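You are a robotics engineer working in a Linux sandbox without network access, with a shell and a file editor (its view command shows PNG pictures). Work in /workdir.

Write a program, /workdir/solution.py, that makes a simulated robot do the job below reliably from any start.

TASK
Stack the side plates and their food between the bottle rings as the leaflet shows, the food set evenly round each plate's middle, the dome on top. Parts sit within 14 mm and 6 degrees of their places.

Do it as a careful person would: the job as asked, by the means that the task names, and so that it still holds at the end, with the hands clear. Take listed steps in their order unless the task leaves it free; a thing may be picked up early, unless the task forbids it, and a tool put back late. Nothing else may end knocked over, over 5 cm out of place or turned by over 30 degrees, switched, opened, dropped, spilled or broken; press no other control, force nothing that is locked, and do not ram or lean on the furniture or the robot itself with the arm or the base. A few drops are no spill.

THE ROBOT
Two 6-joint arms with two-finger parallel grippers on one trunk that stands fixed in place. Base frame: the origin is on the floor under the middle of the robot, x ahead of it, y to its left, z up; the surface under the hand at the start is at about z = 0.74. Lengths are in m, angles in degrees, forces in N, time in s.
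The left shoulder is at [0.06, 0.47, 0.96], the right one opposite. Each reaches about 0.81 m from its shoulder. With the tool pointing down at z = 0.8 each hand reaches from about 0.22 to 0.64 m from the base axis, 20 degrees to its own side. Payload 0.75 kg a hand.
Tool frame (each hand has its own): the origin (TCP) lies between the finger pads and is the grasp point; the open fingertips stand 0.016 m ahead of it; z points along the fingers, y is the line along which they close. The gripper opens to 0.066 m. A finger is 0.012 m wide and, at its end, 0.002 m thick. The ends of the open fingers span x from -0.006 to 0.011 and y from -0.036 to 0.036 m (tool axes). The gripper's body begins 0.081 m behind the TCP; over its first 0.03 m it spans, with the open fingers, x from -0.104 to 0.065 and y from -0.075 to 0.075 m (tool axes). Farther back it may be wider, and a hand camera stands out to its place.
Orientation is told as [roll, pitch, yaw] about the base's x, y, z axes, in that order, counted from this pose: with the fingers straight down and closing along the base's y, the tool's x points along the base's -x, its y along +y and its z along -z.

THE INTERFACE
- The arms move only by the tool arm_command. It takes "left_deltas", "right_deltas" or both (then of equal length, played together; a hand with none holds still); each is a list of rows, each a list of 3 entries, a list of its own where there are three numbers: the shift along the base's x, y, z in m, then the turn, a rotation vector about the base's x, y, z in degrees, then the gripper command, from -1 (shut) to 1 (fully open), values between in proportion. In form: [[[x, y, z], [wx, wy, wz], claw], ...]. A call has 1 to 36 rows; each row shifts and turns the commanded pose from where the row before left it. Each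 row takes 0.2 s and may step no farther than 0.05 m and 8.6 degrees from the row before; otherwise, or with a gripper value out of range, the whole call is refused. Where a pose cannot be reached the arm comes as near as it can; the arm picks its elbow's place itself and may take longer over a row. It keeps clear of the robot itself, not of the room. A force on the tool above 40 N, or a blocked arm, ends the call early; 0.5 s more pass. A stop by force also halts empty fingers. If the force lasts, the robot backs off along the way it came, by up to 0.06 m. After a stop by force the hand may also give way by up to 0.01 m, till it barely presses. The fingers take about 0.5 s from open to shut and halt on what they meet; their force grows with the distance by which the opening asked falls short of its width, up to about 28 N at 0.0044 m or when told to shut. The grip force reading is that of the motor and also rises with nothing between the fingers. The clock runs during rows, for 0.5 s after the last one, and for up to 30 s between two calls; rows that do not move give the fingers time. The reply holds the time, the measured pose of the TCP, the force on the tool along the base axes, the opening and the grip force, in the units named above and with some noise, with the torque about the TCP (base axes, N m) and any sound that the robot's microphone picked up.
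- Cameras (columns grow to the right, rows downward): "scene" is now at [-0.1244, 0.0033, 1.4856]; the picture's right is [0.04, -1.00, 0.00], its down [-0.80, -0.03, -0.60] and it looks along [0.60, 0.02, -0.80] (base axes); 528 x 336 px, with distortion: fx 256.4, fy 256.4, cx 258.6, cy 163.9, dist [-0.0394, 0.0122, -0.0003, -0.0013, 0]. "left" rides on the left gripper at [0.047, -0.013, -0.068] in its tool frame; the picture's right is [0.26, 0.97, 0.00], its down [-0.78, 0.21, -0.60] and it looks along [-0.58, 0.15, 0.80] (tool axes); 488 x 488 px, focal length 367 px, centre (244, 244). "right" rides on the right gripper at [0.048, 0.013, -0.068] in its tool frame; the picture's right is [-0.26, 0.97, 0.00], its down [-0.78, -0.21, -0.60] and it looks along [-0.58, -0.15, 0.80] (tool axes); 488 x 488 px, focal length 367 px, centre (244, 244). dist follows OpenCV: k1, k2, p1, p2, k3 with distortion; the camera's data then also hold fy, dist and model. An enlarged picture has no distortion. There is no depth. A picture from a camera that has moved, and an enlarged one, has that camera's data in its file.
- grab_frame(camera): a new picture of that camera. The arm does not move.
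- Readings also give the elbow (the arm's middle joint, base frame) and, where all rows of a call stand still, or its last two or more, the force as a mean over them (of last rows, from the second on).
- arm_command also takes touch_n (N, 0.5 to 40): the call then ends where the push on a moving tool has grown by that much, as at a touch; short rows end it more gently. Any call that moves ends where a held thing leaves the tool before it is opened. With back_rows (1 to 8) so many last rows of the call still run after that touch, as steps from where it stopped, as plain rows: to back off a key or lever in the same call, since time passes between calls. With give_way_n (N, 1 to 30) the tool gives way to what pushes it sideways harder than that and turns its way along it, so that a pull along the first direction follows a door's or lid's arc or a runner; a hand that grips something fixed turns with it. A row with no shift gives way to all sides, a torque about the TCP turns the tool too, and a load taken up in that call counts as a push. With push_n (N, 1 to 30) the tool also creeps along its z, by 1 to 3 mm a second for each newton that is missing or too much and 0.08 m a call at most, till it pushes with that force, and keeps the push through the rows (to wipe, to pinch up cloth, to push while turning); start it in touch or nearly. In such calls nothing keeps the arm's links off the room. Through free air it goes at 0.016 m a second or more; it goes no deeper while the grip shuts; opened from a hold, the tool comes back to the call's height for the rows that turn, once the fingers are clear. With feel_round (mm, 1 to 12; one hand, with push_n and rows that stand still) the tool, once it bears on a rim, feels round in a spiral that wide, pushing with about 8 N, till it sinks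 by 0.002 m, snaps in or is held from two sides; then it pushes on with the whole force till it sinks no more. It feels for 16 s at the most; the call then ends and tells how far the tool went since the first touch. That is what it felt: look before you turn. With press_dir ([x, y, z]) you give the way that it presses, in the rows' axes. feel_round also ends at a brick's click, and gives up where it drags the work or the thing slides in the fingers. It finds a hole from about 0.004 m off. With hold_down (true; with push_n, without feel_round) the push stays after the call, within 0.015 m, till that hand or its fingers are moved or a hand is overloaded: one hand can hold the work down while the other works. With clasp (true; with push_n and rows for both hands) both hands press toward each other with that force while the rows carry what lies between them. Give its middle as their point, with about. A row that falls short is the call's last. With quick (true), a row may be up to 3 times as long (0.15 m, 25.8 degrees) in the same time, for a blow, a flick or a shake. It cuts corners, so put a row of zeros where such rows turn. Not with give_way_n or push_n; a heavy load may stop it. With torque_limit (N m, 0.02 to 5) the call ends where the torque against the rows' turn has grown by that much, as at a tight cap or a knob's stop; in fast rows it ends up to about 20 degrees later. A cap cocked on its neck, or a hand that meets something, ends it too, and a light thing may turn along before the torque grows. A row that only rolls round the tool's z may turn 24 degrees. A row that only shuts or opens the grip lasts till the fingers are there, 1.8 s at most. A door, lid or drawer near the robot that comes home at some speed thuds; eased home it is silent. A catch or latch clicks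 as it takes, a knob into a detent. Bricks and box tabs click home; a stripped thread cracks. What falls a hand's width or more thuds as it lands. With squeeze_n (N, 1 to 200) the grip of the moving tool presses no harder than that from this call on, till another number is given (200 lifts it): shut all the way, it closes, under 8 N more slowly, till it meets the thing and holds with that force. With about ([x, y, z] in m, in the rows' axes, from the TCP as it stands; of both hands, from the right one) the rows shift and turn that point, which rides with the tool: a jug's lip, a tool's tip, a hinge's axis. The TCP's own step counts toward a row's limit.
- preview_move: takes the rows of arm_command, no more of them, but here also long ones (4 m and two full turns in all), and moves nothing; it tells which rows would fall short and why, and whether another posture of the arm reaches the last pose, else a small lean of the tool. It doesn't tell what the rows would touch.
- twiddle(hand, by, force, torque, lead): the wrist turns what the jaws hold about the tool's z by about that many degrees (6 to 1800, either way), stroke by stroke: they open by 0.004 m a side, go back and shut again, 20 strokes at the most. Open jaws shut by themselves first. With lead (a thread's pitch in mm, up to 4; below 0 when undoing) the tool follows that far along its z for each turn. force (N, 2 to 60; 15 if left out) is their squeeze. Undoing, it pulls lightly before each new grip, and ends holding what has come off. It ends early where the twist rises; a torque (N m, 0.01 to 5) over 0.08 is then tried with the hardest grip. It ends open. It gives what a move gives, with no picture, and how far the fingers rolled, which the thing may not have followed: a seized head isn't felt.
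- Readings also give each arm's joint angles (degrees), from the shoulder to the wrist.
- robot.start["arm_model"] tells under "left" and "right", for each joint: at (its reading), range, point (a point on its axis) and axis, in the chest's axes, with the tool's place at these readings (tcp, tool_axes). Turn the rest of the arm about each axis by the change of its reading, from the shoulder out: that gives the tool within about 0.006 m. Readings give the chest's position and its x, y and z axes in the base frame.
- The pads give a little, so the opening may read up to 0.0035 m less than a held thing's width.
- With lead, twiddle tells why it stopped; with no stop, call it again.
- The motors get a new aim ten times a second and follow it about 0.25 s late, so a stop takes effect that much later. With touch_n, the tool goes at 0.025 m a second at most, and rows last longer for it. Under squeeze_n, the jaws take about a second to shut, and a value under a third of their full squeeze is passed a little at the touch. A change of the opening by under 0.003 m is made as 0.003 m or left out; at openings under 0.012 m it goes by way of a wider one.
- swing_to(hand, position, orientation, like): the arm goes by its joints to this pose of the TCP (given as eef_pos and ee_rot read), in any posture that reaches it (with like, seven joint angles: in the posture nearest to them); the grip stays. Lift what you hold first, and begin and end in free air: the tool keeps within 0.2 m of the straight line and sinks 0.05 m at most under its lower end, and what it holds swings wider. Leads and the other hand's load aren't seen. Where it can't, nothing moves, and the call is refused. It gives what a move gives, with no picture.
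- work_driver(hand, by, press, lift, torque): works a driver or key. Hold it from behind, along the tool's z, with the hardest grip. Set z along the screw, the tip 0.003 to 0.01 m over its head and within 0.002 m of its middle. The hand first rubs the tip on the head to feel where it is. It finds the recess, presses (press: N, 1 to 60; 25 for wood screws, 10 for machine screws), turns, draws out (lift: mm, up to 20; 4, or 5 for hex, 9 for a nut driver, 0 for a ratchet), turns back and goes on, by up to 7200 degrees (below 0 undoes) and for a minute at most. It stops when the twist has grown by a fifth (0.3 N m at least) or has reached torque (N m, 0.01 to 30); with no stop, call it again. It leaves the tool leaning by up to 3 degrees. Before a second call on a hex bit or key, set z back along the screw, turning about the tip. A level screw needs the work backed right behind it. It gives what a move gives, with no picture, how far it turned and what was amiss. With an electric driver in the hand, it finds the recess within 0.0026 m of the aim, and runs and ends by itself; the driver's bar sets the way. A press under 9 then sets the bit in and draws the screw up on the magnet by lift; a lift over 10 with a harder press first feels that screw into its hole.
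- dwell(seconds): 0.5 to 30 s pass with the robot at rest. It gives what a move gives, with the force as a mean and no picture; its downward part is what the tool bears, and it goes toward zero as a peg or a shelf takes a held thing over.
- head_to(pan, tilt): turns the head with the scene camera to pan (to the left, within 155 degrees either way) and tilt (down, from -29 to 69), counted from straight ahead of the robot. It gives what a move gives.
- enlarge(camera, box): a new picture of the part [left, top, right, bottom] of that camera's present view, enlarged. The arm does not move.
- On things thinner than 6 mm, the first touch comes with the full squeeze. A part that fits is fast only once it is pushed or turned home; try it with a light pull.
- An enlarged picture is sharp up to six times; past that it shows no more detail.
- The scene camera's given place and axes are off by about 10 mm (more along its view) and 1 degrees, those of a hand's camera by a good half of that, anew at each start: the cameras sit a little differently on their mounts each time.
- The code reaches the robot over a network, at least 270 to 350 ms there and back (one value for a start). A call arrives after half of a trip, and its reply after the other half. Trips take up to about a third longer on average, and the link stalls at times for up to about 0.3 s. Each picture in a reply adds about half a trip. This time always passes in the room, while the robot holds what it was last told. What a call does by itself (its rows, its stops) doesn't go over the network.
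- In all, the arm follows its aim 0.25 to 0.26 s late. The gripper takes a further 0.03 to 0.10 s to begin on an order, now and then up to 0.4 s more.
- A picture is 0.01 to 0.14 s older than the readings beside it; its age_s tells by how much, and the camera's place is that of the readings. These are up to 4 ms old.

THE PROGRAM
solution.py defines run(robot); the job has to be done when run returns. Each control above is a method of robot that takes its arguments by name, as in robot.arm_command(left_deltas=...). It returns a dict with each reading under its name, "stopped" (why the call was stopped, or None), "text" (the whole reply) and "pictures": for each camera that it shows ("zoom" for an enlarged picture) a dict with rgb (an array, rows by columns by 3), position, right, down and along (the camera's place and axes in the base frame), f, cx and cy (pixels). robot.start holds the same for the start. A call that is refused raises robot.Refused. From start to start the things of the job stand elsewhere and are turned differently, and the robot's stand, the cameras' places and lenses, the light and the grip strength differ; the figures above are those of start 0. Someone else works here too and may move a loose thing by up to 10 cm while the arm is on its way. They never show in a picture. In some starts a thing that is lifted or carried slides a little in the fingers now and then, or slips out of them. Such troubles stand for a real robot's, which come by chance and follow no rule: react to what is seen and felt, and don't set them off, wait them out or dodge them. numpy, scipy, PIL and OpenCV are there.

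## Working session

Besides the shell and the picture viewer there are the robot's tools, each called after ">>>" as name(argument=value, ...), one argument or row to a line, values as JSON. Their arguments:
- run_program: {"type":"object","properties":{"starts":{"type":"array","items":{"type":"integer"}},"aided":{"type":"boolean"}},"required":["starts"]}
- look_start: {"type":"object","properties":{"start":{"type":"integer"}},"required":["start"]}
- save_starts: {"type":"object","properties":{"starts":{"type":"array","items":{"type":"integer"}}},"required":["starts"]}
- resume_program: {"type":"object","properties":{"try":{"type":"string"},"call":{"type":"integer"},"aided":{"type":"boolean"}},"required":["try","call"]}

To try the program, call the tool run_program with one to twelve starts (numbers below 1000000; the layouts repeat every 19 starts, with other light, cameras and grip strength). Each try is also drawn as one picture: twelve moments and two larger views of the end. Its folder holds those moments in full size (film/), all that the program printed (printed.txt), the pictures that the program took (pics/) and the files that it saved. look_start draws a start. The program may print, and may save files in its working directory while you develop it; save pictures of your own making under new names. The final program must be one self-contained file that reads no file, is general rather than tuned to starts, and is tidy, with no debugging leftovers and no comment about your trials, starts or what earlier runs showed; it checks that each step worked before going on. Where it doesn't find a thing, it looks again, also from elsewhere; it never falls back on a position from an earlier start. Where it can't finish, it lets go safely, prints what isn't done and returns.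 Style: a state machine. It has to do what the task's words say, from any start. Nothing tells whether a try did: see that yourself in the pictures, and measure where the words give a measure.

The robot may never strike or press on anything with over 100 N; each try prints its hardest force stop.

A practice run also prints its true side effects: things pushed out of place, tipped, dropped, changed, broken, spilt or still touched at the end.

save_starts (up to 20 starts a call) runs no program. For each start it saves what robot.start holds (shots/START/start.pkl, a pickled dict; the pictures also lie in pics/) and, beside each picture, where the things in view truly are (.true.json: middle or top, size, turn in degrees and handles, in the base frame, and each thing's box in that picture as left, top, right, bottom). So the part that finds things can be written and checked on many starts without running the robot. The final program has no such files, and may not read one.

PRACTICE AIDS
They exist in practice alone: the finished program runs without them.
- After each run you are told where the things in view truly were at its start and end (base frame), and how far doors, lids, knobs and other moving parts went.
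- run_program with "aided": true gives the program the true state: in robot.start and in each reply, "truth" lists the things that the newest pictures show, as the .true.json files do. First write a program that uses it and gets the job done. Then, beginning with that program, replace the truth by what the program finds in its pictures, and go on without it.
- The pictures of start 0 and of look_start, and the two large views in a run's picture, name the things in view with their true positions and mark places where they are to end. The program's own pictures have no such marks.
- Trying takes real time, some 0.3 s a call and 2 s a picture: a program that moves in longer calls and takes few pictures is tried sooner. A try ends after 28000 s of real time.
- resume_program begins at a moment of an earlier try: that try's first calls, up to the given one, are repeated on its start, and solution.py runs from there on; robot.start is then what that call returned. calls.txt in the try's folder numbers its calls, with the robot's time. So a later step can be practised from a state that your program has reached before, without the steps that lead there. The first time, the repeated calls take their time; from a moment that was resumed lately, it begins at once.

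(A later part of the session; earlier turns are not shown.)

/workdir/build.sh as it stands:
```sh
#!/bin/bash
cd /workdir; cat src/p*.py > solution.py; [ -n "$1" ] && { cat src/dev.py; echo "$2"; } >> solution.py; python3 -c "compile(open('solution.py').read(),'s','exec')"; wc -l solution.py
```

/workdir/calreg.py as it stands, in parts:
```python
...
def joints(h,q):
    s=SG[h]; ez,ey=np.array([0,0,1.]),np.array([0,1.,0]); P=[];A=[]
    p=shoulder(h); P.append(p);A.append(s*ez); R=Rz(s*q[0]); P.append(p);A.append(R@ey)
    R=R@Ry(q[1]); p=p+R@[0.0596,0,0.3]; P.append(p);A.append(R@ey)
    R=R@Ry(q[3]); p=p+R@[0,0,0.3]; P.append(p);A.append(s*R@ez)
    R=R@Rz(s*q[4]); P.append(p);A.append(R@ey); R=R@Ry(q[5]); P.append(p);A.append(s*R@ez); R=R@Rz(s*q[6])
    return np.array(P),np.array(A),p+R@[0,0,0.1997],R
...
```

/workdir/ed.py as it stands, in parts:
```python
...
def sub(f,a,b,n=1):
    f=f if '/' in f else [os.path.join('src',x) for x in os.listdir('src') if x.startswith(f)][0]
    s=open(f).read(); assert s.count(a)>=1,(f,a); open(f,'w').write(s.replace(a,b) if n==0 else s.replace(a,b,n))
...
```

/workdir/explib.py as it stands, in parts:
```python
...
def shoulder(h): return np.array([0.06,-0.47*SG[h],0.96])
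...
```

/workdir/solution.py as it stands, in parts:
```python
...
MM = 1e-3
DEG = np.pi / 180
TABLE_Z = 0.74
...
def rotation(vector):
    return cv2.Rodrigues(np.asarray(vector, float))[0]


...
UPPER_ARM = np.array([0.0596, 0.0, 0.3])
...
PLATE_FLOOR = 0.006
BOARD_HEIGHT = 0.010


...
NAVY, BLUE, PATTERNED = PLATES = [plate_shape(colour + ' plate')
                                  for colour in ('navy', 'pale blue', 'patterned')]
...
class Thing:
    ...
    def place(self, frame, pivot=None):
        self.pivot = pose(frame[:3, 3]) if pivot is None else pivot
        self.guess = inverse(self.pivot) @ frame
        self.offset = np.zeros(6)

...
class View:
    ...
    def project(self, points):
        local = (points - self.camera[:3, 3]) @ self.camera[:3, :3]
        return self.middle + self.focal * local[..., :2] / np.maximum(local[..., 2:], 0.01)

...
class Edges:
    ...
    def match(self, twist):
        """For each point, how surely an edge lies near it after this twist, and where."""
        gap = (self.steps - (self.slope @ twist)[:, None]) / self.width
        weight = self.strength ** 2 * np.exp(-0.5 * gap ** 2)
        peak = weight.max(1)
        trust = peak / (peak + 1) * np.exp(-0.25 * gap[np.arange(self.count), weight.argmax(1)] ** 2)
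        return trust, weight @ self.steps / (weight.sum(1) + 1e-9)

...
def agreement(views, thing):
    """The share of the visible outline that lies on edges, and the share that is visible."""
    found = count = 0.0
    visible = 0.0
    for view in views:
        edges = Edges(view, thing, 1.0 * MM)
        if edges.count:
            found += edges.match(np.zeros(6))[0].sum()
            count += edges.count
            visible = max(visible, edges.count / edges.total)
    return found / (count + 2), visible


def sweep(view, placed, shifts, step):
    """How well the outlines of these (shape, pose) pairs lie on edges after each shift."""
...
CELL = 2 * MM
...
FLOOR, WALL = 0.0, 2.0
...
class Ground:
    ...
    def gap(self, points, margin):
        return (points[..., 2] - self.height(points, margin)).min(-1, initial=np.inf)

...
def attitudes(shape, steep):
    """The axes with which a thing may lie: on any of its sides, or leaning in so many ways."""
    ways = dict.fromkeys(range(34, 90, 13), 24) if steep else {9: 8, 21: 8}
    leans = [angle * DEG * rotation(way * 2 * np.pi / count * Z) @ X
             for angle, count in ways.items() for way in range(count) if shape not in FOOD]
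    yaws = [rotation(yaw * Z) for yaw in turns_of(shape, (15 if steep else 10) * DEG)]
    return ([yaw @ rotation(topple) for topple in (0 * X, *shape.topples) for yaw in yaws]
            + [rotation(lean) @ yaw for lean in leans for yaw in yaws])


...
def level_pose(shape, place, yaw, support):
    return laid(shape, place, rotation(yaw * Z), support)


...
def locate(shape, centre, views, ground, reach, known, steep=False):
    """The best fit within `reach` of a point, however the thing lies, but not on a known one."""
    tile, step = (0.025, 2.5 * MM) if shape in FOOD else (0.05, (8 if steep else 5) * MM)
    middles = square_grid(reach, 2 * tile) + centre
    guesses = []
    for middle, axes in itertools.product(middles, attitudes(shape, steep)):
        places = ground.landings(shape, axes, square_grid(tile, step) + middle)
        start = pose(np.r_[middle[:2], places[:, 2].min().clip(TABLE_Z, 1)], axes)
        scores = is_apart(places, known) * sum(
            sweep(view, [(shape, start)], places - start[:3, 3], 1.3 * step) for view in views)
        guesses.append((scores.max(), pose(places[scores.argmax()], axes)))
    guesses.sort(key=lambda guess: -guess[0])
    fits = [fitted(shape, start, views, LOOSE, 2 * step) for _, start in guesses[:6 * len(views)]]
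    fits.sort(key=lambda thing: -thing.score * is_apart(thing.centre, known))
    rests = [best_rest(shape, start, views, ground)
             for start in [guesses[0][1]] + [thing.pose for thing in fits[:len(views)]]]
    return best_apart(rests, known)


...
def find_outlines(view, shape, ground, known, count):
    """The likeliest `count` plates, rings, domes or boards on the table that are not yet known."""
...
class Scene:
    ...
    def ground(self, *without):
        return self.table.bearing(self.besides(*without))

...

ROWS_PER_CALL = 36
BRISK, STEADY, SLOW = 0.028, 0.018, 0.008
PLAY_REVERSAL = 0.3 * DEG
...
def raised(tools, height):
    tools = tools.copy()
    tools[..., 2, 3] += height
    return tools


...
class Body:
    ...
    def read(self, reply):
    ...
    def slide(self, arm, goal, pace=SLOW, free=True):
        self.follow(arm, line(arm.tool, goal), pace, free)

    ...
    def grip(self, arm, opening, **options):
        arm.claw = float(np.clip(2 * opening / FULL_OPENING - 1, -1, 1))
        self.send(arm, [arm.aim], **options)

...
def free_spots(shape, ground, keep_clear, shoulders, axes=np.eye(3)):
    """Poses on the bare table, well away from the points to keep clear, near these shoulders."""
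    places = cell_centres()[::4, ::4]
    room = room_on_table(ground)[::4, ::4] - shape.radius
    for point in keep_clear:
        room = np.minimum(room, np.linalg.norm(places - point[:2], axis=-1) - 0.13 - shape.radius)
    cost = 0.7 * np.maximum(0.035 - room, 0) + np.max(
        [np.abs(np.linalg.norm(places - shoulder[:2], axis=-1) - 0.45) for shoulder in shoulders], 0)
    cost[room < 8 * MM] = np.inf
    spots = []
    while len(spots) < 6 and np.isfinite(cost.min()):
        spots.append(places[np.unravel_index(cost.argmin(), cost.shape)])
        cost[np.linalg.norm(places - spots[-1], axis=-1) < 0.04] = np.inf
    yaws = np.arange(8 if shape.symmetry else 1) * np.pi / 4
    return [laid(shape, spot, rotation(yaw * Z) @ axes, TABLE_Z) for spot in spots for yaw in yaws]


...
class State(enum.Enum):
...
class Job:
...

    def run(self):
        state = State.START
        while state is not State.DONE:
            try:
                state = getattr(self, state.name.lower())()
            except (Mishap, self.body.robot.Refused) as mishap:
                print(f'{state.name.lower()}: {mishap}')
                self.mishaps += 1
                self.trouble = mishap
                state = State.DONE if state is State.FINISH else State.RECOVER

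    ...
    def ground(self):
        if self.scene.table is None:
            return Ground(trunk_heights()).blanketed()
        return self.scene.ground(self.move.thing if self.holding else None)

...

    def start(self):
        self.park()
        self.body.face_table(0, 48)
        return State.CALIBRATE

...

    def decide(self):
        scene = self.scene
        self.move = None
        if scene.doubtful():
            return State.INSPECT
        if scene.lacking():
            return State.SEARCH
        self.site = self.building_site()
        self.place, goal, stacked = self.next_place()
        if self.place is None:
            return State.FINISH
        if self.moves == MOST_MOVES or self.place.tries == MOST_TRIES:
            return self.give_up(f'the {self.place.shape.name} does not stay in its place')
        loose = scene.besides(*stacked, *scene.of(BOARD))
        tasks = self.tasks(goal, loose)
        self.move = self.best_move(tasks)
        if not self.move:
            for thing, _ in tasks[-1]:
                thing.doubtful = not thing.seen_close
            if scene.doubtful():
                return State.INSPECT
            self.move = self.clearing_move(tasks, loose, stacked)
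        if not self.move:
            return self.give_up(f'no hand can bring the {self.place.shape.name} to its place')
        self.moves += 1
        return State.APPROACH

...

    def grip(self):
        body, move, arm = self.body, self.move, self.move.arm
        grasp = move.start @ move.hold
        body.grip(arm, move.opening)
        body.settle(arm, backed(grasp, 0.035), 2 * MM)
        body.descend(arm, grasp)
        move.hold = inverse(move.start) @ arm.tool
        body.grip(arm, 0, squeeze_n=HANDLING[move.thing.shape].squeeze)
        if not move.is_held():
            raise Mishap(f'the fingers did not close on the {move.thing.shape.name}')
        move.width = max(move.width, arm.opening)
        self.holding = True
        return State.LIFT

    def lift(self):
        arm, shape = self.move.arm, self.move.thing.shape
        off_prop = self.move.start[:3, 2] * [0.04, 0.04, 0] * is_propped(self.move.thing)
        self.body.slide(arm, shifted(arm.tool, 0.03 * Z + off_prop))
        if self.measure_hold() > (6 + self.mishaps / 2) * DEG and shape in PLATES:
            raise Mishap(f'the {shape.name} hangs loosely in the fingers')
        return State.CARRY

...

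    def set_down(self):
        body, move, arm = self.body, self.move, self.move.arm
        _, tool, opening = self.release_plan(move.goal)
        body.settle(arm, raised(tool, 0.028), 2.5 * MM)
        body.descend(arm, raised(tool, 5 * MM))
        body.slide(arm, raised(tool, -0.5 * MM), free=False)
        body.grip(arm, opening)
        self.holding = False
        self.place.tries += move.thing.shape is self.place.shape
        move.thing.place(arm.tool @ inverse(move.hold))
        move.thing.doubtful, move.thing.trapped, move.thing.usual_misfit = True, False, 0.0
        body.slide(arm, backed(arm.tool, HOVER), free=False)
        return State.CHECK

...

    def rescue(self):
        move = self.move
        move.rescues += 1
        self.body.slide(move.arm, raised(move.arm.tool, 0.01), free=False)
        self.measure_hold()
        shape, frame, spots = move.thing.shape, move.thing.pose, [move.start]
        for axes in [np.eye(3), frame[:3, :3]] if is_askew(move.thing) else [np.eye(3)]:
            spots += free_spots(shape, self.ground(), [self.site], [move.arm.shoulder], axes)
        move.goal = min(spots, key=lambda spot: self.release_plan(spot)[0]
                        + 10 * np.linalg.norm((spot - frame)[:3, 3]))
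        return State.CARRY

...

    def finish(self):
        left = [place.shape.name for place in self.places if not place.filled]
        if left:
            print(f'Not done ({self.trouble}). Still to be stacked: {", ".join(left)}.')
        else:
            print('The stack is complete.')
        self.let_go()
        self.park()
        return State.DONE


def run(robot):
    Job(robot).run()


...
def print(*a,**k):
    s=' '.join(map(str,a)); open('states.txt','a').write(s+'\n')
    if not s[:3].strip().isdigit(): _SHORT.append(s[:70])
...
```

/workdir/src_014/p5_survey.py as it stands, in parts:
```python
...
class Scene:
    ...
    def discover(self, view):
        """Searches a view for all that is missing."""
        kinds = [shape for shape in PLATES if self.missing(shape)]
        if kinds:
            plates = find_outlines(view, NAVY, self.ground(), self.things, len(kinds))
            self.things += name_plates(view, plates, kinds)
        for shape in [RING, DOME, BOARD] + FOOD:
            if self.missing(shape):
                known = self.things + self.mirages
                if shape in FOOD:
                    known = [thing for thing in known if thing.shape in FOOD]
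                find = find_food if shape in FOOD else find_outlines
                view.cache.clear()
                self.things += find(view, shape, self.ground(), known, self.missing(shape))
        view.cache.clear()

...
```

```bash
cd /workdir; cp -r src src_022; awk 'length>100{print FILENAME":"FNR": "$0}' src/p*.py; ./build.sh; python3 - <<'E'
import ast,re,collections
s=open('solution.py').read()
t=ast.parse(s)
names=collections.Counter(re.findall(r'[A-Za-z_]\w*',s))
defs=set()
for n in ast.walk(t):
    if isinstance(n,(ast.FunctionDef,ast.ClassDef)): defs.add(n.name)
    if isinstance(n,ast.Name) and isinstance(n.ctx,ast.Store): defs.add(n.id)
    if isinstance(n,ast.Attribute) and isinstance(n.ctx,ast.Store): defs.add(n.attr)
    if isinstance(n,ast.arg): defs.add(n.arg)
print([d for d in defs if names[d]<2])
E
cat t_all.py; cat ed.py
```

```text
src/p2_robot.py:150:         crook = shoulder + rotation(self.joints[0] * Z) @ rotation(self.joints[1] * Y) @ (UPPER_ARM * Z)
src/p4_vision.py:215:         trust = peak / (peak + 1) * np.exp(-0.25 * gap[np.arange(self.count), weight.argmax(1)] ** 2)
src/p4_vision.py:294:             for part in np.array_split(np.arange(len(local)), 1 + len(local) * len(score) // 100000):
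src/p5_survey.py:98:         warp = cv2.getPerspectiveTransform(*(np.float32(each.project(corners)) for each in (part, view)))
src/p5_survey.py:127:     axes, low, high = min(((axes, *np.percentile(wooden @ axes, [1, 99.7], axis=0)) for axes in turns),
src/p5_survey.py:341:     scores = np.array([sweep(view, [(shape, level_pose(shape, 0 * X, yaw, TABLE_Z))], places, 7 * MM)
src/p5_survey.py:473:             plates = find_outlines(view, NAVY, self.ground(), self.things + self.mirages, len(kinds))
src/p6_body.py:51:     """Tool poses from here to the goal, round the shoulder, tipping the tool no more than needed."""
src/p6_body.py:138:             count = 1 + int(max(np.linalg.norm(twist[:3]) / 0.045, np.linalg.norm(twist[3:]) / (8 * DEG)))
src/p6_body.py:139:             rows += [[(twist[:3] / count).tolist(), (twist[3:] / count / DEG).tolist(), arm.claw]] * count
src/p6_body.py:186:         """Goes to a pose over the ground; `load` holds the points of a thing in the tool's frame."""
src/p8_planner.py:240:         [np.abs(np.linalg.norm(places - shoulder[:2], axis=-1) - 0.45) for shoulder in shoulders], 0)
src/p8_planner.py:308:     wall = cv2.distanceTransform((table.grown[0] < WALL).astype(np.uint8), cv2.DIST_L2, 5)[::4, ::4] * CELL
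src/p9_job.py:466:                 self.body.slide(arm, raised(arm.tool, -max(min(fall, room) - 3 * MM, 0)), free=False)
2419 solution.py
['finish', 'set_down', 'inspect', 'carry', 'calibrate', 'BOARD_HEIGHT', 'approach', 'survey', 'recover', 'decide']
from t_right import *
for s in range(int(sys.argv[1]),19,2):
    job=mk(s); job.scene.table=Ground(np.maximum(job.scene.table.grown[0],trunk_heights())); t0=time.time()
    out=play(job); print(s,'%.0fs'%(time.time()-t0),len(out),' '.join(out),job.trouble,flush=True)
import os; os.chdir('/workdir')
def sub(f,a,b,n=1):
    f=f if '/' in f else [os.path.join('src',x) for x in os.listdir('src') if x.startswith(f)][0]
    s=open(f).read(); assert s.count(a)>=1,(f,a); open(f,'w').write(s.replace(a,b) if n==0 else s.replace(a,b,n))
def between(f,a,b,new):
    f=f if '/' in f else [os.path.join('src',x) for x in os.listdir('src') if x.startswith(f)][0]
    s=open(f).read(); i=s.index(a); j=s.index(b,i+1) if b else len(s); open(f,'w').write(s[:i]+new+s[j:])
```

```bash
cd /workdir; (timeout 550 python3 t_all.py 0 > a0.txt 2>&1 &  timeout 550 python3 t_all.py 1 > a1.txt 2>&1; wait); cut -c1-220 a0.txt a1.txt
```

```text
0 12s 15 naR=2 apR=1 apR=1 apR=1 riR=3 paL>7 paR=2 brR=0 brR=0 riL>3 riR=1 paR=2 peR=0 peR=5 doR=0 None
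2 13s 15 naR=2 apR=1 apR=1 apR=1 riR=3 paL>7 paR=2 brR=0 brR=0 riL>4 riR=2 paR=2 peR=2 peR=2 doR=0 None
4 18s 17 naR=3 apR=2 apR=5 apR>9 apR=1 riL>8 riR=3 paL>7 paR=2 brR=0 brR=1 riL>8 riR=3 paR=2 peR=1 peR=1 doR=0 None
6 14s 15 naR=2 apR=1 apR=1 apR=1 riR=1 paL>6 paR=2 brR=0 brR=1 riL>3 riR=0 paR=2 peR=1 peR=1 doR=0 None
8 13s 15 naR=2 apR=1 apR=1 apR=1 riR=1 paL>7 paR=2 brR=0 brR=1 riL>3 riR=1 paR=2 peR=0 peR=1 doR=0 None
10 17s 17 naR=2 apR=2 apR=5 apR>9 apR=1 riL>8 riR=3 paL>7 paR=2 brR=0 brR=1 riL>8 riR=3 paR=2 peR=1 peR=1 doR=0 None
12 12s 15 naR=2 apR=1 apR=1 apR=1 riR=2 paL>7 paR=2 brR=0 brR=0 riL>4 riR=1 paR=2 peR=0 peR=1 doR=0 None
14 13s 15 naR=2 apR=1 apR=1 apR=1 riR=1 paL>6 paR=2 brR=0 brR=0 riL>4 riR=1 paR=2 peR=1 peR=3 doR=0 None
16 13s 15 naR=2 apR=1 apR=1 apR=1 riR=1 paL>6 paR=2 brR=0 brR=0 riL>3 riR=1 paR=2 peR=0 peR=1 doR=0 None
18 13s 15 naR=2 apR=1 apR=1 apR=1 riR=1 paL>6 paR=2 brR=0 brR=0 riL>3 riR=0 paR=2 peR=0 peR=1 doR=0 None
1 12s 15 naR=2 apR=1 apR=1 apR=1 riR=2 paL>6 paR=2 brR=0 brR=0 riL>4 riR=1 paR=2 peR=1 peR=1 doR=0 None
3 12s 15 naR=2 apR=1 apR=1 apR=1 riR=3 paL>6 paR=2 brR=0 brR=0 riL>3 riR=1 paR=2 peR=0 peR=3 doR=0 None
5 18s 16 naR=2 apR=1 apR=3 apR=3 riL>5 riR=1 paL>6 paR=2 brR=0 brR=1 riL>5 riR=1 paR=2 peR=1 peR=1 doR=0 None
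7 14s 15 naR=2 apR=1 apR=1 apR=1 riR=2 paL>6 paR=2 brR=0 brR=0 riL>4 riR=1 paR=2 peR=0 peR=1 doR=0 None
9 18s 17 naR=2 apR=2 apR=5 apL>8 apR=5 riL>8 riR=3 paL>7 paR=2 brR=0 brR=1 riL>8 riR=3 paR=2 peR=1 peR=1 doR=0 None
11 65s 22 naR>7 naL=3 apL=3 apR>4 apL=1 apR>4 apL=1 riL=0 paL=2 brR>4 brL=0 brR>4 brL=0 riL=0 paR>6 paL=2 peR>4 peL=1 peR>5 peL=1 doR>3 doL=0 None
13 20s 16 naR=2 apR=1 apR=2 apR=3 riL>5 riR=1 paL>6 paR=2 brR=0 brR=4 riL>5 riR=1 paR=2 peR=1 peR=1 doR=0 None
15 14s 16 naR=2 apR=1 apR=1 apR=3 riL>7 riR=5 paL>7 paR=2 brR=0 brR=1 riL>7 riR=4 paR=2 peR=5 peR=6 doR=0 None
17 15s 15 naR=2 apR=1 apR=1 apR=1 riL>3 riR=1 paR=3 brR=0 brR=0 riL>3 riR=1 paR=2 peR=0 peR=1 doR=0 None
```

```bash
cd /workdir; python3 - <<'E'
from ed import *
sub('p3',"BOARD_HEIGHT = 0.010\n","")
sub('p2',"""        crook = shoulder + rotation(self.joints[0] * Z) @ rotation(self.joints[1] * Y) @ (UPPER_ARM * Z)
""","""        upper_axes = rotation(self.joints[0] * Z) @ rotation(self.joints[1] * Y)
        crook = shoulder + upper_axes @ (UPPER_ARM * Z)
""")
sub('p4',"""        peak = weight.max(1)
        trust = peak / (peak + 1) * np.exp(-0.25 * gap[np.arange(self.count), weight.argmax(1)] ** 2)
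""","""        peak, miss = weight.max(1), gap[np.arange(self.count), weight.argmax(1)]
        trust = peak / (peak + 1) * np.exp(-0.25 * miss ** 2)
""")
sub('p4',"""            for part in np.array_split(np.arange(len(local)), 1 + len(local) * len(score) // 100000):
""","""            batches = 1 + len(local) * len(score) // 100000
            for part in np.array_split(np.arange(len(local)), batches):
""")
sub('p4',"""    found = count = 0.0
    visible = 0.0
""","""    found = count = visible = 0.0
""")
sub('p5',"""        warp = cv2.getPerspectiveTransform(*(np.float32(each.project(corners)) for each in (part, view)))
""","""        warp = cv2.getPerspectiveTransform(np.float32(part.project(corners)),
                                           np.float32(view.project(corners)))
""")
sub('p5',"""    axes, low, high = min(((axes, *np.percentile(wooden @ axes, [1, 99.7], axis=0)) for axes in turns),
                          key=lambda box: np.prod(box[2] - box[1]))
""","""    boxes = [(axes, *np.percentile(wooden @ axes, [1, 99.7], axis=0)) for axes in turns]
    axes, low, high = min(boxes, key=lambda box: np.prod(box[2] - box[1]))
""")
sub('p5',"""    scores = np.array([sweep(view, [(shape, level_pose(shape, 0 * X, yaw, TABLE_Z))], places, 7 * MM)
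                       for yaw in yaws])
""","""    starts = [level_pose(shape, 0 * X, yaw, TABLE_Z) for yaw in yaws]
    scores = np.array([sweep(view, [(shape, start)], places, 7 * MM) for start in starts])
""")
sub('p5',"""            plates = find_outlines(view, NAVY, self.ground(), self.things + self.mirages, len(kinds))
""","""            known = self.things + self.mirages
            plates = find_outlines(view, NAVY, self.ground(), known, len(kinds))
""")
sub('p5','''    """The axes with which a thing may lie: on any of its sides, or leaning in so many ways."""''',
 '''    """The axes with which a thing may lie: on any side, or leaning gently or else steeply."""''')
sub('p5','''    """The best fit within `reach` of a point, however the thing lies, but not on a known one."""''',
 '''    """The best fit within `reach` of a point, however the thing lies, but not on a known one.

    With `steep`, it is also sought propped up against something.
    """''')
sub('p6','''    """Tool poses from here to the goal, round the shoulder, tipping the tool no more than needed."""''',
 '''    """Tool poses from here to the goal, round the shoulder, with the least tipping."""''')
sub('p6',"""            count = 1 + int(max(np.linalg.norm(twist[:3]) / 0.045, np.linalg.norm(twist[3:]) / (8 * DEG)))
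            rows += [[(twist[:3] / count).tolist(), (twist[3:] / count / DEG).tolist(), arm.claw]] * count
""","""            shift, spin = twist[:3], twist[3:] / DEG
            count = 1 + int(max(np.linalg.norm(shift) / ROW_SHIFT, np.linalg.norm(spin) / ROW_TURN))
            rows += [[(shift / count).tolist(), (spin / count).tolist(), arm.claw]] * count
""")
sub('p6',"ROWS_PER_CALL = 36\n","ROWS_PER_CALL, ROW_SHIFT, ROW_TURN = 36, 0.045, 8\n")
sub('p6','''        """Goes to a pose over the ground; `load` holds the points of a thing in the tool's frame."""''',
 '''        """Goes to a pose over the ground; `load` is a held thing's points in the tool's frame."""''')
sub('p8',"""    cost = 0.7 * np.maximum(0.035 - room, 0) + np.max(
        [np.abs(np.linalg.norm(places - shoulder[:2], axis=-1) - 0.45) for shoulder in shoulders], 0)
""","""    reaches = np.array([np.linalg.norm(places - shoulder[:2], axis=-1) for shoulder in shoulders])
    cost = 0.7 * np.maximum(0.035 - room, 0) + np.abs(reaches - 0.45).max(0)
""")
sub('p8',"""    wall = cv2.distanceTransform((table.grown[0] < WALL).astype(np.uint8), cv2.DIST_L2, 5)[::4, ::4] * CELL
""","""    wall = cv2.distanceTransform(np.uint8(table.grown[0] < WALL), cv2.DIST_L2, 5)[::4, ::4] * CELL
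""")
sub('p9',"""                self.body.slide(arm, raised(arm.tool, -max(min(fall, room) - 3 * MM, 0)), free=False)
""","""                sink = max(min(fall, room) - 3 * MM, 0)
                self.body.slide(arm, raised(arm.tool, -sink), free=False)
""")
sub('p9',"""    def start(self):
""","""    def start(self):
        \"\"\"Takes the hands out of the head's sight, and faces the table.\"\"\"
""")
sub('p9',"""    def decide(self):
""","""    def decide(self):
        \"\"\"Compares what stands with the leaflet, and chooses the next move.\"\"\"
""")
sub('p9',"""    def grip(self):
""","""    def grip(self):
        \"\"\"Goes down round the thing, shuts the fingers, and checks their opening.\"\"\"
""")
sub('p9',"""    def lift(self):
""","""    def lift(self):
        \"\"\"Raises the thing a little, and checks that it has come along.\"\"\"
""")
sub('p9',"""    def set_down(self):
""","""    def set_down(self):
        \"\"\"Lowers the thing onto its goal, lets go, and draws the hand back.\"\"\"
""")
sub('p9',"""    def finish(self):
""","""    def finish(self):
        \"\"\"Tells what is done, and leaves the hands empty and clear.\"\"\"
""")
sub('p9',"""    def rescue(self):
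""","""    def rescue(self):
        \"\"\"Gives the held thing a new goal: back where it lay, or a free spot near by.\"\"\"
""")
E
awk 'length>100{print FILENAME":"FNR": "$0}' src/p*.py; grep -n BOARD_HEIGHT src/*.py *.py | head; ./build.sh; grep -n -i -E "truth|debug|trial|start [0-9]|open\(|pickle|TODO" solution.py; cat src/dev.py | head -120
```

```text
solution.py:338:BOARD_HEIGHT = 0.010
2433 solution.py


# ================================================================ DEV OVERLAY (not part of the program)
import pickle,time as _time,traceback,zlib
np.set_printoptions(precision=1,suppress=True,linewidth=200)
_NAMES={'navy':NAVY,'pale blue':BLUE,'patterned':PATTERNED,'ring':RING,'dome':DOME,'apple':APPLE,'brownie':BROWNIE,'pepper':PEPPER,'board':BOARD}
def _shape(name):
    for k,v in _NAMES.items():
        if k in name: return v
class _Log:
    def __init__(s,r): s.r=r; s.start=r.start; s.Refused=r.Refused; s.replies=[s.strip(r.start,'start',{})]; s.truth=r.start.get('truth') or []; s.last=r.start
    def strip(s,rep,name,kw):
        d={k:v for k,v in rep.items() if k not in('pictures','arm_model')}; d['call']=name; d['kw']=kw
        d['pictures']={c:{k:v for k,v in p.items() if k!='rgb'} for c,p in (rep.get('pictures') or {}).items()}
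        return d
    def __getattr__(s,name):
        def f(**kw):
            rep=getattr(s.r,name)(**kw); s.replies.append(s.strip(rep,name,kw))
            for p in (rep.get('pictures') or {}).values(): p['n']=len(s.replies)
            if rep.get('truth'): s.truth=rep['truth']
            if 'time' in rep and 'left_width' in rep: s.last=rep
            return rep
        return f
def _err(log,t):
    c=[u for u in log.truth if _shape(u['name']) is t.shape]
    if not c: return t.shape.name[:4]+' -'
    u=min(c,key=lambda u:np.linalg.norm(u['centre']-t.centre)); e=(t.centre-u['centre'])/MM
    y=wrapped(heading(t.pose)-u['yaw']*DEG,2*np.pi/t.shape.symmetry)/DEG if t.shape.symmetry else 0
    return '%s(%.0f %.0f %.0f y%.0f t%.0f/%d)'%(t.shape.name[:4],*e,y,tilt(t.pose)/DEG,u['tilt'])
def _snap(j,name,tables):
    b=j.body; T=j.scene.things; m=j.move; tb=j.scene.table
    if tb is not None and id(tb) not in tables: tables[id(tb)]=zlib.compress(tb.grown[0].tobytes()); j.keep.append(tb)
    return copy.deepcopy(dict(state=name,call=len(b.robot.replies),arms=[vars(a) for a in b.arms],head=b.head.offset,calibrated=b.calibrated,
        overview=b.overview and b.overview['n'],things=[(t.shape.name,t.pose) for t in T],flags=[(t.doubtful,t.seen_close,t.usual_misfit,t.trapped) for t in T],place=j.place and j.places.index(j.place),table=tb and id(tb),site=j.site,holding=j.holding,
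        places=[(p.tries,p.filled) for p in j.places],truth=b.robot.truth,
        move=m and {**vars(m),'arm':b.arms.index(m.arm),'thing':T.index(m.thing) if m.thing in T else (m.thing.shape.name,m.thing.pose)}))
def _far(log,j,t):
    def e(t):
        c=[u['centre']-t.centre for u in log.truth if _shape(u['name']) is t.shape]
        return min(c,key=np.linalg.norm) if c else None
    E=[x for x in map(e,j.scene.things) if x is not None]; x=e(t)
    return x is not None and 5*MM<np.linalg.norm(x-np.median(E,axis=0))
ONLY=None; DROP={}; DOUBT=0; UNTIL=None; TIP=0
def _inject(j,rng):
    m=j.move; a=m.arm; key=next((k for k in DROP if k in m.thing.shape.name),None)
    if key is None or is_toppled(m.thing) or j.dropped.count(key)>=DROP[key][0] or rng.random()>DROP[key][1]: return
    j.dropped.append(key); c,tool,_=j.release_plan(m.goal)
    path=route(a,raised(tool,.035),j.ground(),np.vstack([tool_skin(a.opening),m.load()])); n=int(rng.uniform(*DROP[key][2][:2])*41)+9
    if len(DROP[key][2])>2:
        d=np.linalg.norm((path@inverse(m.hold))[:,:2,3]-j.site,axis=1); near=np.nonzero(d<rng.uniform(*DROP[key][2][:2]))[0]
        if not len(near) or near[0]<12 or (key=='ring' and j.place.storey==0): j.dropped.pop(); return
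        n=near[0]+1
    j.body.follow(a,path[:n],HANDLING[m.thing.shape].pace)
    if m.thing.shape in FOOD and rng.random()<TIP:
        f=a.tool@inverse(m.hold); j.body.slide(a,raised(a.tool,.045),STEADY)
        for ang in (70,60,50):
            ax=f[:3,:3]@(-X if m.thing.shape is APPLE else [X,Y,-X,-Y][rng.integers(4)]); L=line(a.tool,nudged(a.tool,np.r_[0,0,0,ax*ang*DEG])); q=a.joints_for(L)
            if within_limits(q).all() and np.abs(np.diff(q,axis=0)).max()<35*DEG and j.ground().gap(apply(L,tool_skin(.066)),.01).min()>0: j.body.follow(a,L,STEADY); break
    if m.thing.shape in (DOME,RING) and rng.random()<TIP:
        f=a.tool@inverse(m.hold); j.body.slide(a,raised(a.tool,.05),STEADY); done=False
        for ang in ((105,98,92) if m.thing.shape is DOME else (88,80)):
            for q4 in rng.permutation(4):
                ax=f[:3,:3]@[X,Y,-X,-Y][q4]; g=nudged(a.tool,np.r_[0,0,0,ax*ang*DEG]); g[2,3]=TABLE_Z+.11
                while j.ground().gap(apply(g,np.vstack([tool_skin(.066),m.load()])),.01)<.01 and g[2,3]<.93: g[2,3]+=.01
                P=None if done or g[2,3]>.92 or not within_limits(a.joints_for(backed(g,.09))) else route(a,g,j.ground(),np.vstack([tool_skin(a.opening),m.load()]))
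                if P is not None: j.body.follow(a,P,STEADY); done=True
    j.body.grip(a,FULL_OPENING); j.body.slide(a,backed(a.tool,.03)); j.body.grip(a,0)
    raise Mishap('INJECTED drop at %s'%(a.tool[:3,3]*100).round())
import builtins
_SHORT=[]
def print(*a,**k):
    s=' '.join(map(str,a)); open('states.txt','a').write(s+'\n')
    if not s[:3].strip().isdigit(): _SHORT.append(s[:70])
def run(robot):
    log=_Log(robot); j=Job(log); j.places=ONLY or j.places; j.keep=[]; j.dropped=[]; j.seen=0; rng=np.random.default_rng(int(robot.start['pictures']['scene']['rgb'].sum())); snaps=[]; tables={}; t0=_time.time()
    def save(): pickle.dump(dict(replies=log.replies,snaps=snaps,tables=tables),open('log.pkl','wb'))
    def wrap(name):
        f=getattr(j,name)
        def g():
            snaps.append(_snap(j,name,tables)); k=len(snaps)-1; n0=len(log.replies); c0=_time.process_time(); m0=j.move
            if name=='inspect': d0=min(j.scene.doubtful(),key=lambda t:(t.shape in FOOD,t.centre[2])); e0=_err(log,d0)
            try:
                if name=='carry': _inject(j,rng)
                if name=='survey' and DOUBT and j.moves>j.seen:
                    j.seen=j.moves
                    for t in j.scene.things:
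                        if t.shape is not BOARD and reach_toward(t,j.site)<.08 and rng.random()<DOUBT: t.doubtful=True
                st=f()
                if name=='decide' and UNTIL and j.place and j.places.index(j.place)>=UNTIL: j.move=None; return State.FINISH
                return st
            finally:
                m=j.move or m0; s='%3d c%-3d %-8s'%(k,n0-1,name)
                if name=='inspect':
                    s+=' %s -> %s s%.2f %s'%(e0,_err(log,d0),d0.score,'' if d0 in j.scene.things else 'REMOVED')
                elif name in('calibrate','survey','search'):
                    s+=' n=%d '%len(j.scene.things)+' '.join('?'*int(t.doubtful)+_err(log,t) for t in j.scene.things if name=='calibrate' and t.shape not in FOOD or t.doubtful or _far(log,j,t))
                    if name=='calibrate':
                        for a in j.body.arms: s+='\n   %s %s'%(a.name,a.offset/np.r_[[DEG]*6,[MM]*3,[DEG]*3,[MM]*3,[DEG]*3])
                        s+='\n   head %s'%(j.body.head.offset/np.r_[[MM]*3,[DEG]*3])
                elif name=='decide':
                    if j.move: s+=' %s %s cost %.1f w%.0f/%.0f to %s'%(m.arm.name,m.thing.shape.name,m.cost,m.width/MM,m.opening/MM,(m.goal[:3,3]*100).round(1))+' tilt %.0f>%.0f'%(tilt(m.start)/DEG,tilt(m.goal)/DEG)
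                elif m:
                    s+=' %s open %.1f'%(_err(log,m.thing),m.arm.opening/MM)+(' s%.2f'%m.thing.score if name in('approach','check') else '')
                    if name in('set_down','check'):
                        s+=' goal-err '+_err(log,Thing(m.thing.shape,m.goal))
                    if name in('grip','set_down','lift','carry'): s+=' F%s'%np.array(log.last[m.arm.name+'_ft_force']).round()
                print(s,'[%.0fs]'%(_time.process_time()-c0),flush=True)
                if name in('survey','calibrate','recover'): save()
        setattr(j,name,g)
    for st in State:
        if st is not State.DONE: wrap(st.name.lower())
    try: j.run()
    except Exception: print(traceback.format_exc()); _SHORT.append(traceback.format_exc()[-300:])
    save(); print('moves',j.moves,'mishaps',j.mishaps,'calls',len(log.replies),'sim',log.last.get('time'),'real %.0f'%(_time.time()-t0))
    builtins.print(' | '.join(_SHORT[-9:]))
```

```bash
cd /workdir; python3 - <<'E'
from ed import *
sub('p9',"""    def run(self):
        state = State.START
""","""    def run(self):
        \"\"\"Steps through the states. A refused call or a fit that breaks down is a mishap, too.\"\"\"
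        state = State.START
""")
sub('p9',"except (Mishap, self.body.robot.Refused) as mishap:","except (Mishap, self.body.robot.Refused, ValueError, IndexError, cv2.error) as mishap:")
sub('p9',"""        if self.place is None:
            return State.FINISH
""","""        if self.place is None:
            self.trouble = None
            return State.FINISH
""")
sub('p9',"""        left = [place.shape.name for place in self.places if not place.filled]
        if left:
            print(f'Not done ({self.trouble}). Still to be stacked: {", ".join(left)}.')
        else:
            print('The stack is complete.')
""","""        if self.trouble is None:
            print('The stack is complete.')
        else:
            left = itertools.dropwhile(lambda place: place.filled, self.places)
            names = ', '.join(place.shape.name for place in left) or 'the last check'
            print(f'Not done ({self.trouble}). Still open: {names}.')
""")
E
awk 'length>100{print FILENAME":"FNR": "$0}' src/p*.py; ./build.sh; tail -22 solution.py; cp -r src src_023
```

```text
2436 solution.py
            if move.is_held():
                room = ground.gap(apply(arm.tool, tool_skin(arm.opening)), 2 * MM)
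                sink = max(min(fall, room) - 3 * MM, 0)
                self.body.slide(arm, raised(arm.tool, -sink), free=False)
        self.body.grip(arm, max(arm.opening, move.width + 12 * MM))
        self.body.slide(arm, backed(arm.tool, HOVER), free=False)

    def finish(self):
        """Tells what is done, and leaves the hands empty and clear."""
        if self.trouble is None:
            print('The stack is complete.')
        else:
            left = itertools.dropwhile(lambda place: place.filled, self.places)
            names = ', '.join(place.shape.name for place in left) or 'the last check'
            print(f'Not done ({self.trouble}). Still open: {names}.')
        self.let_go()
        self.park()
        return State.DONE


def run(robot):
    Job(robot).run()
```

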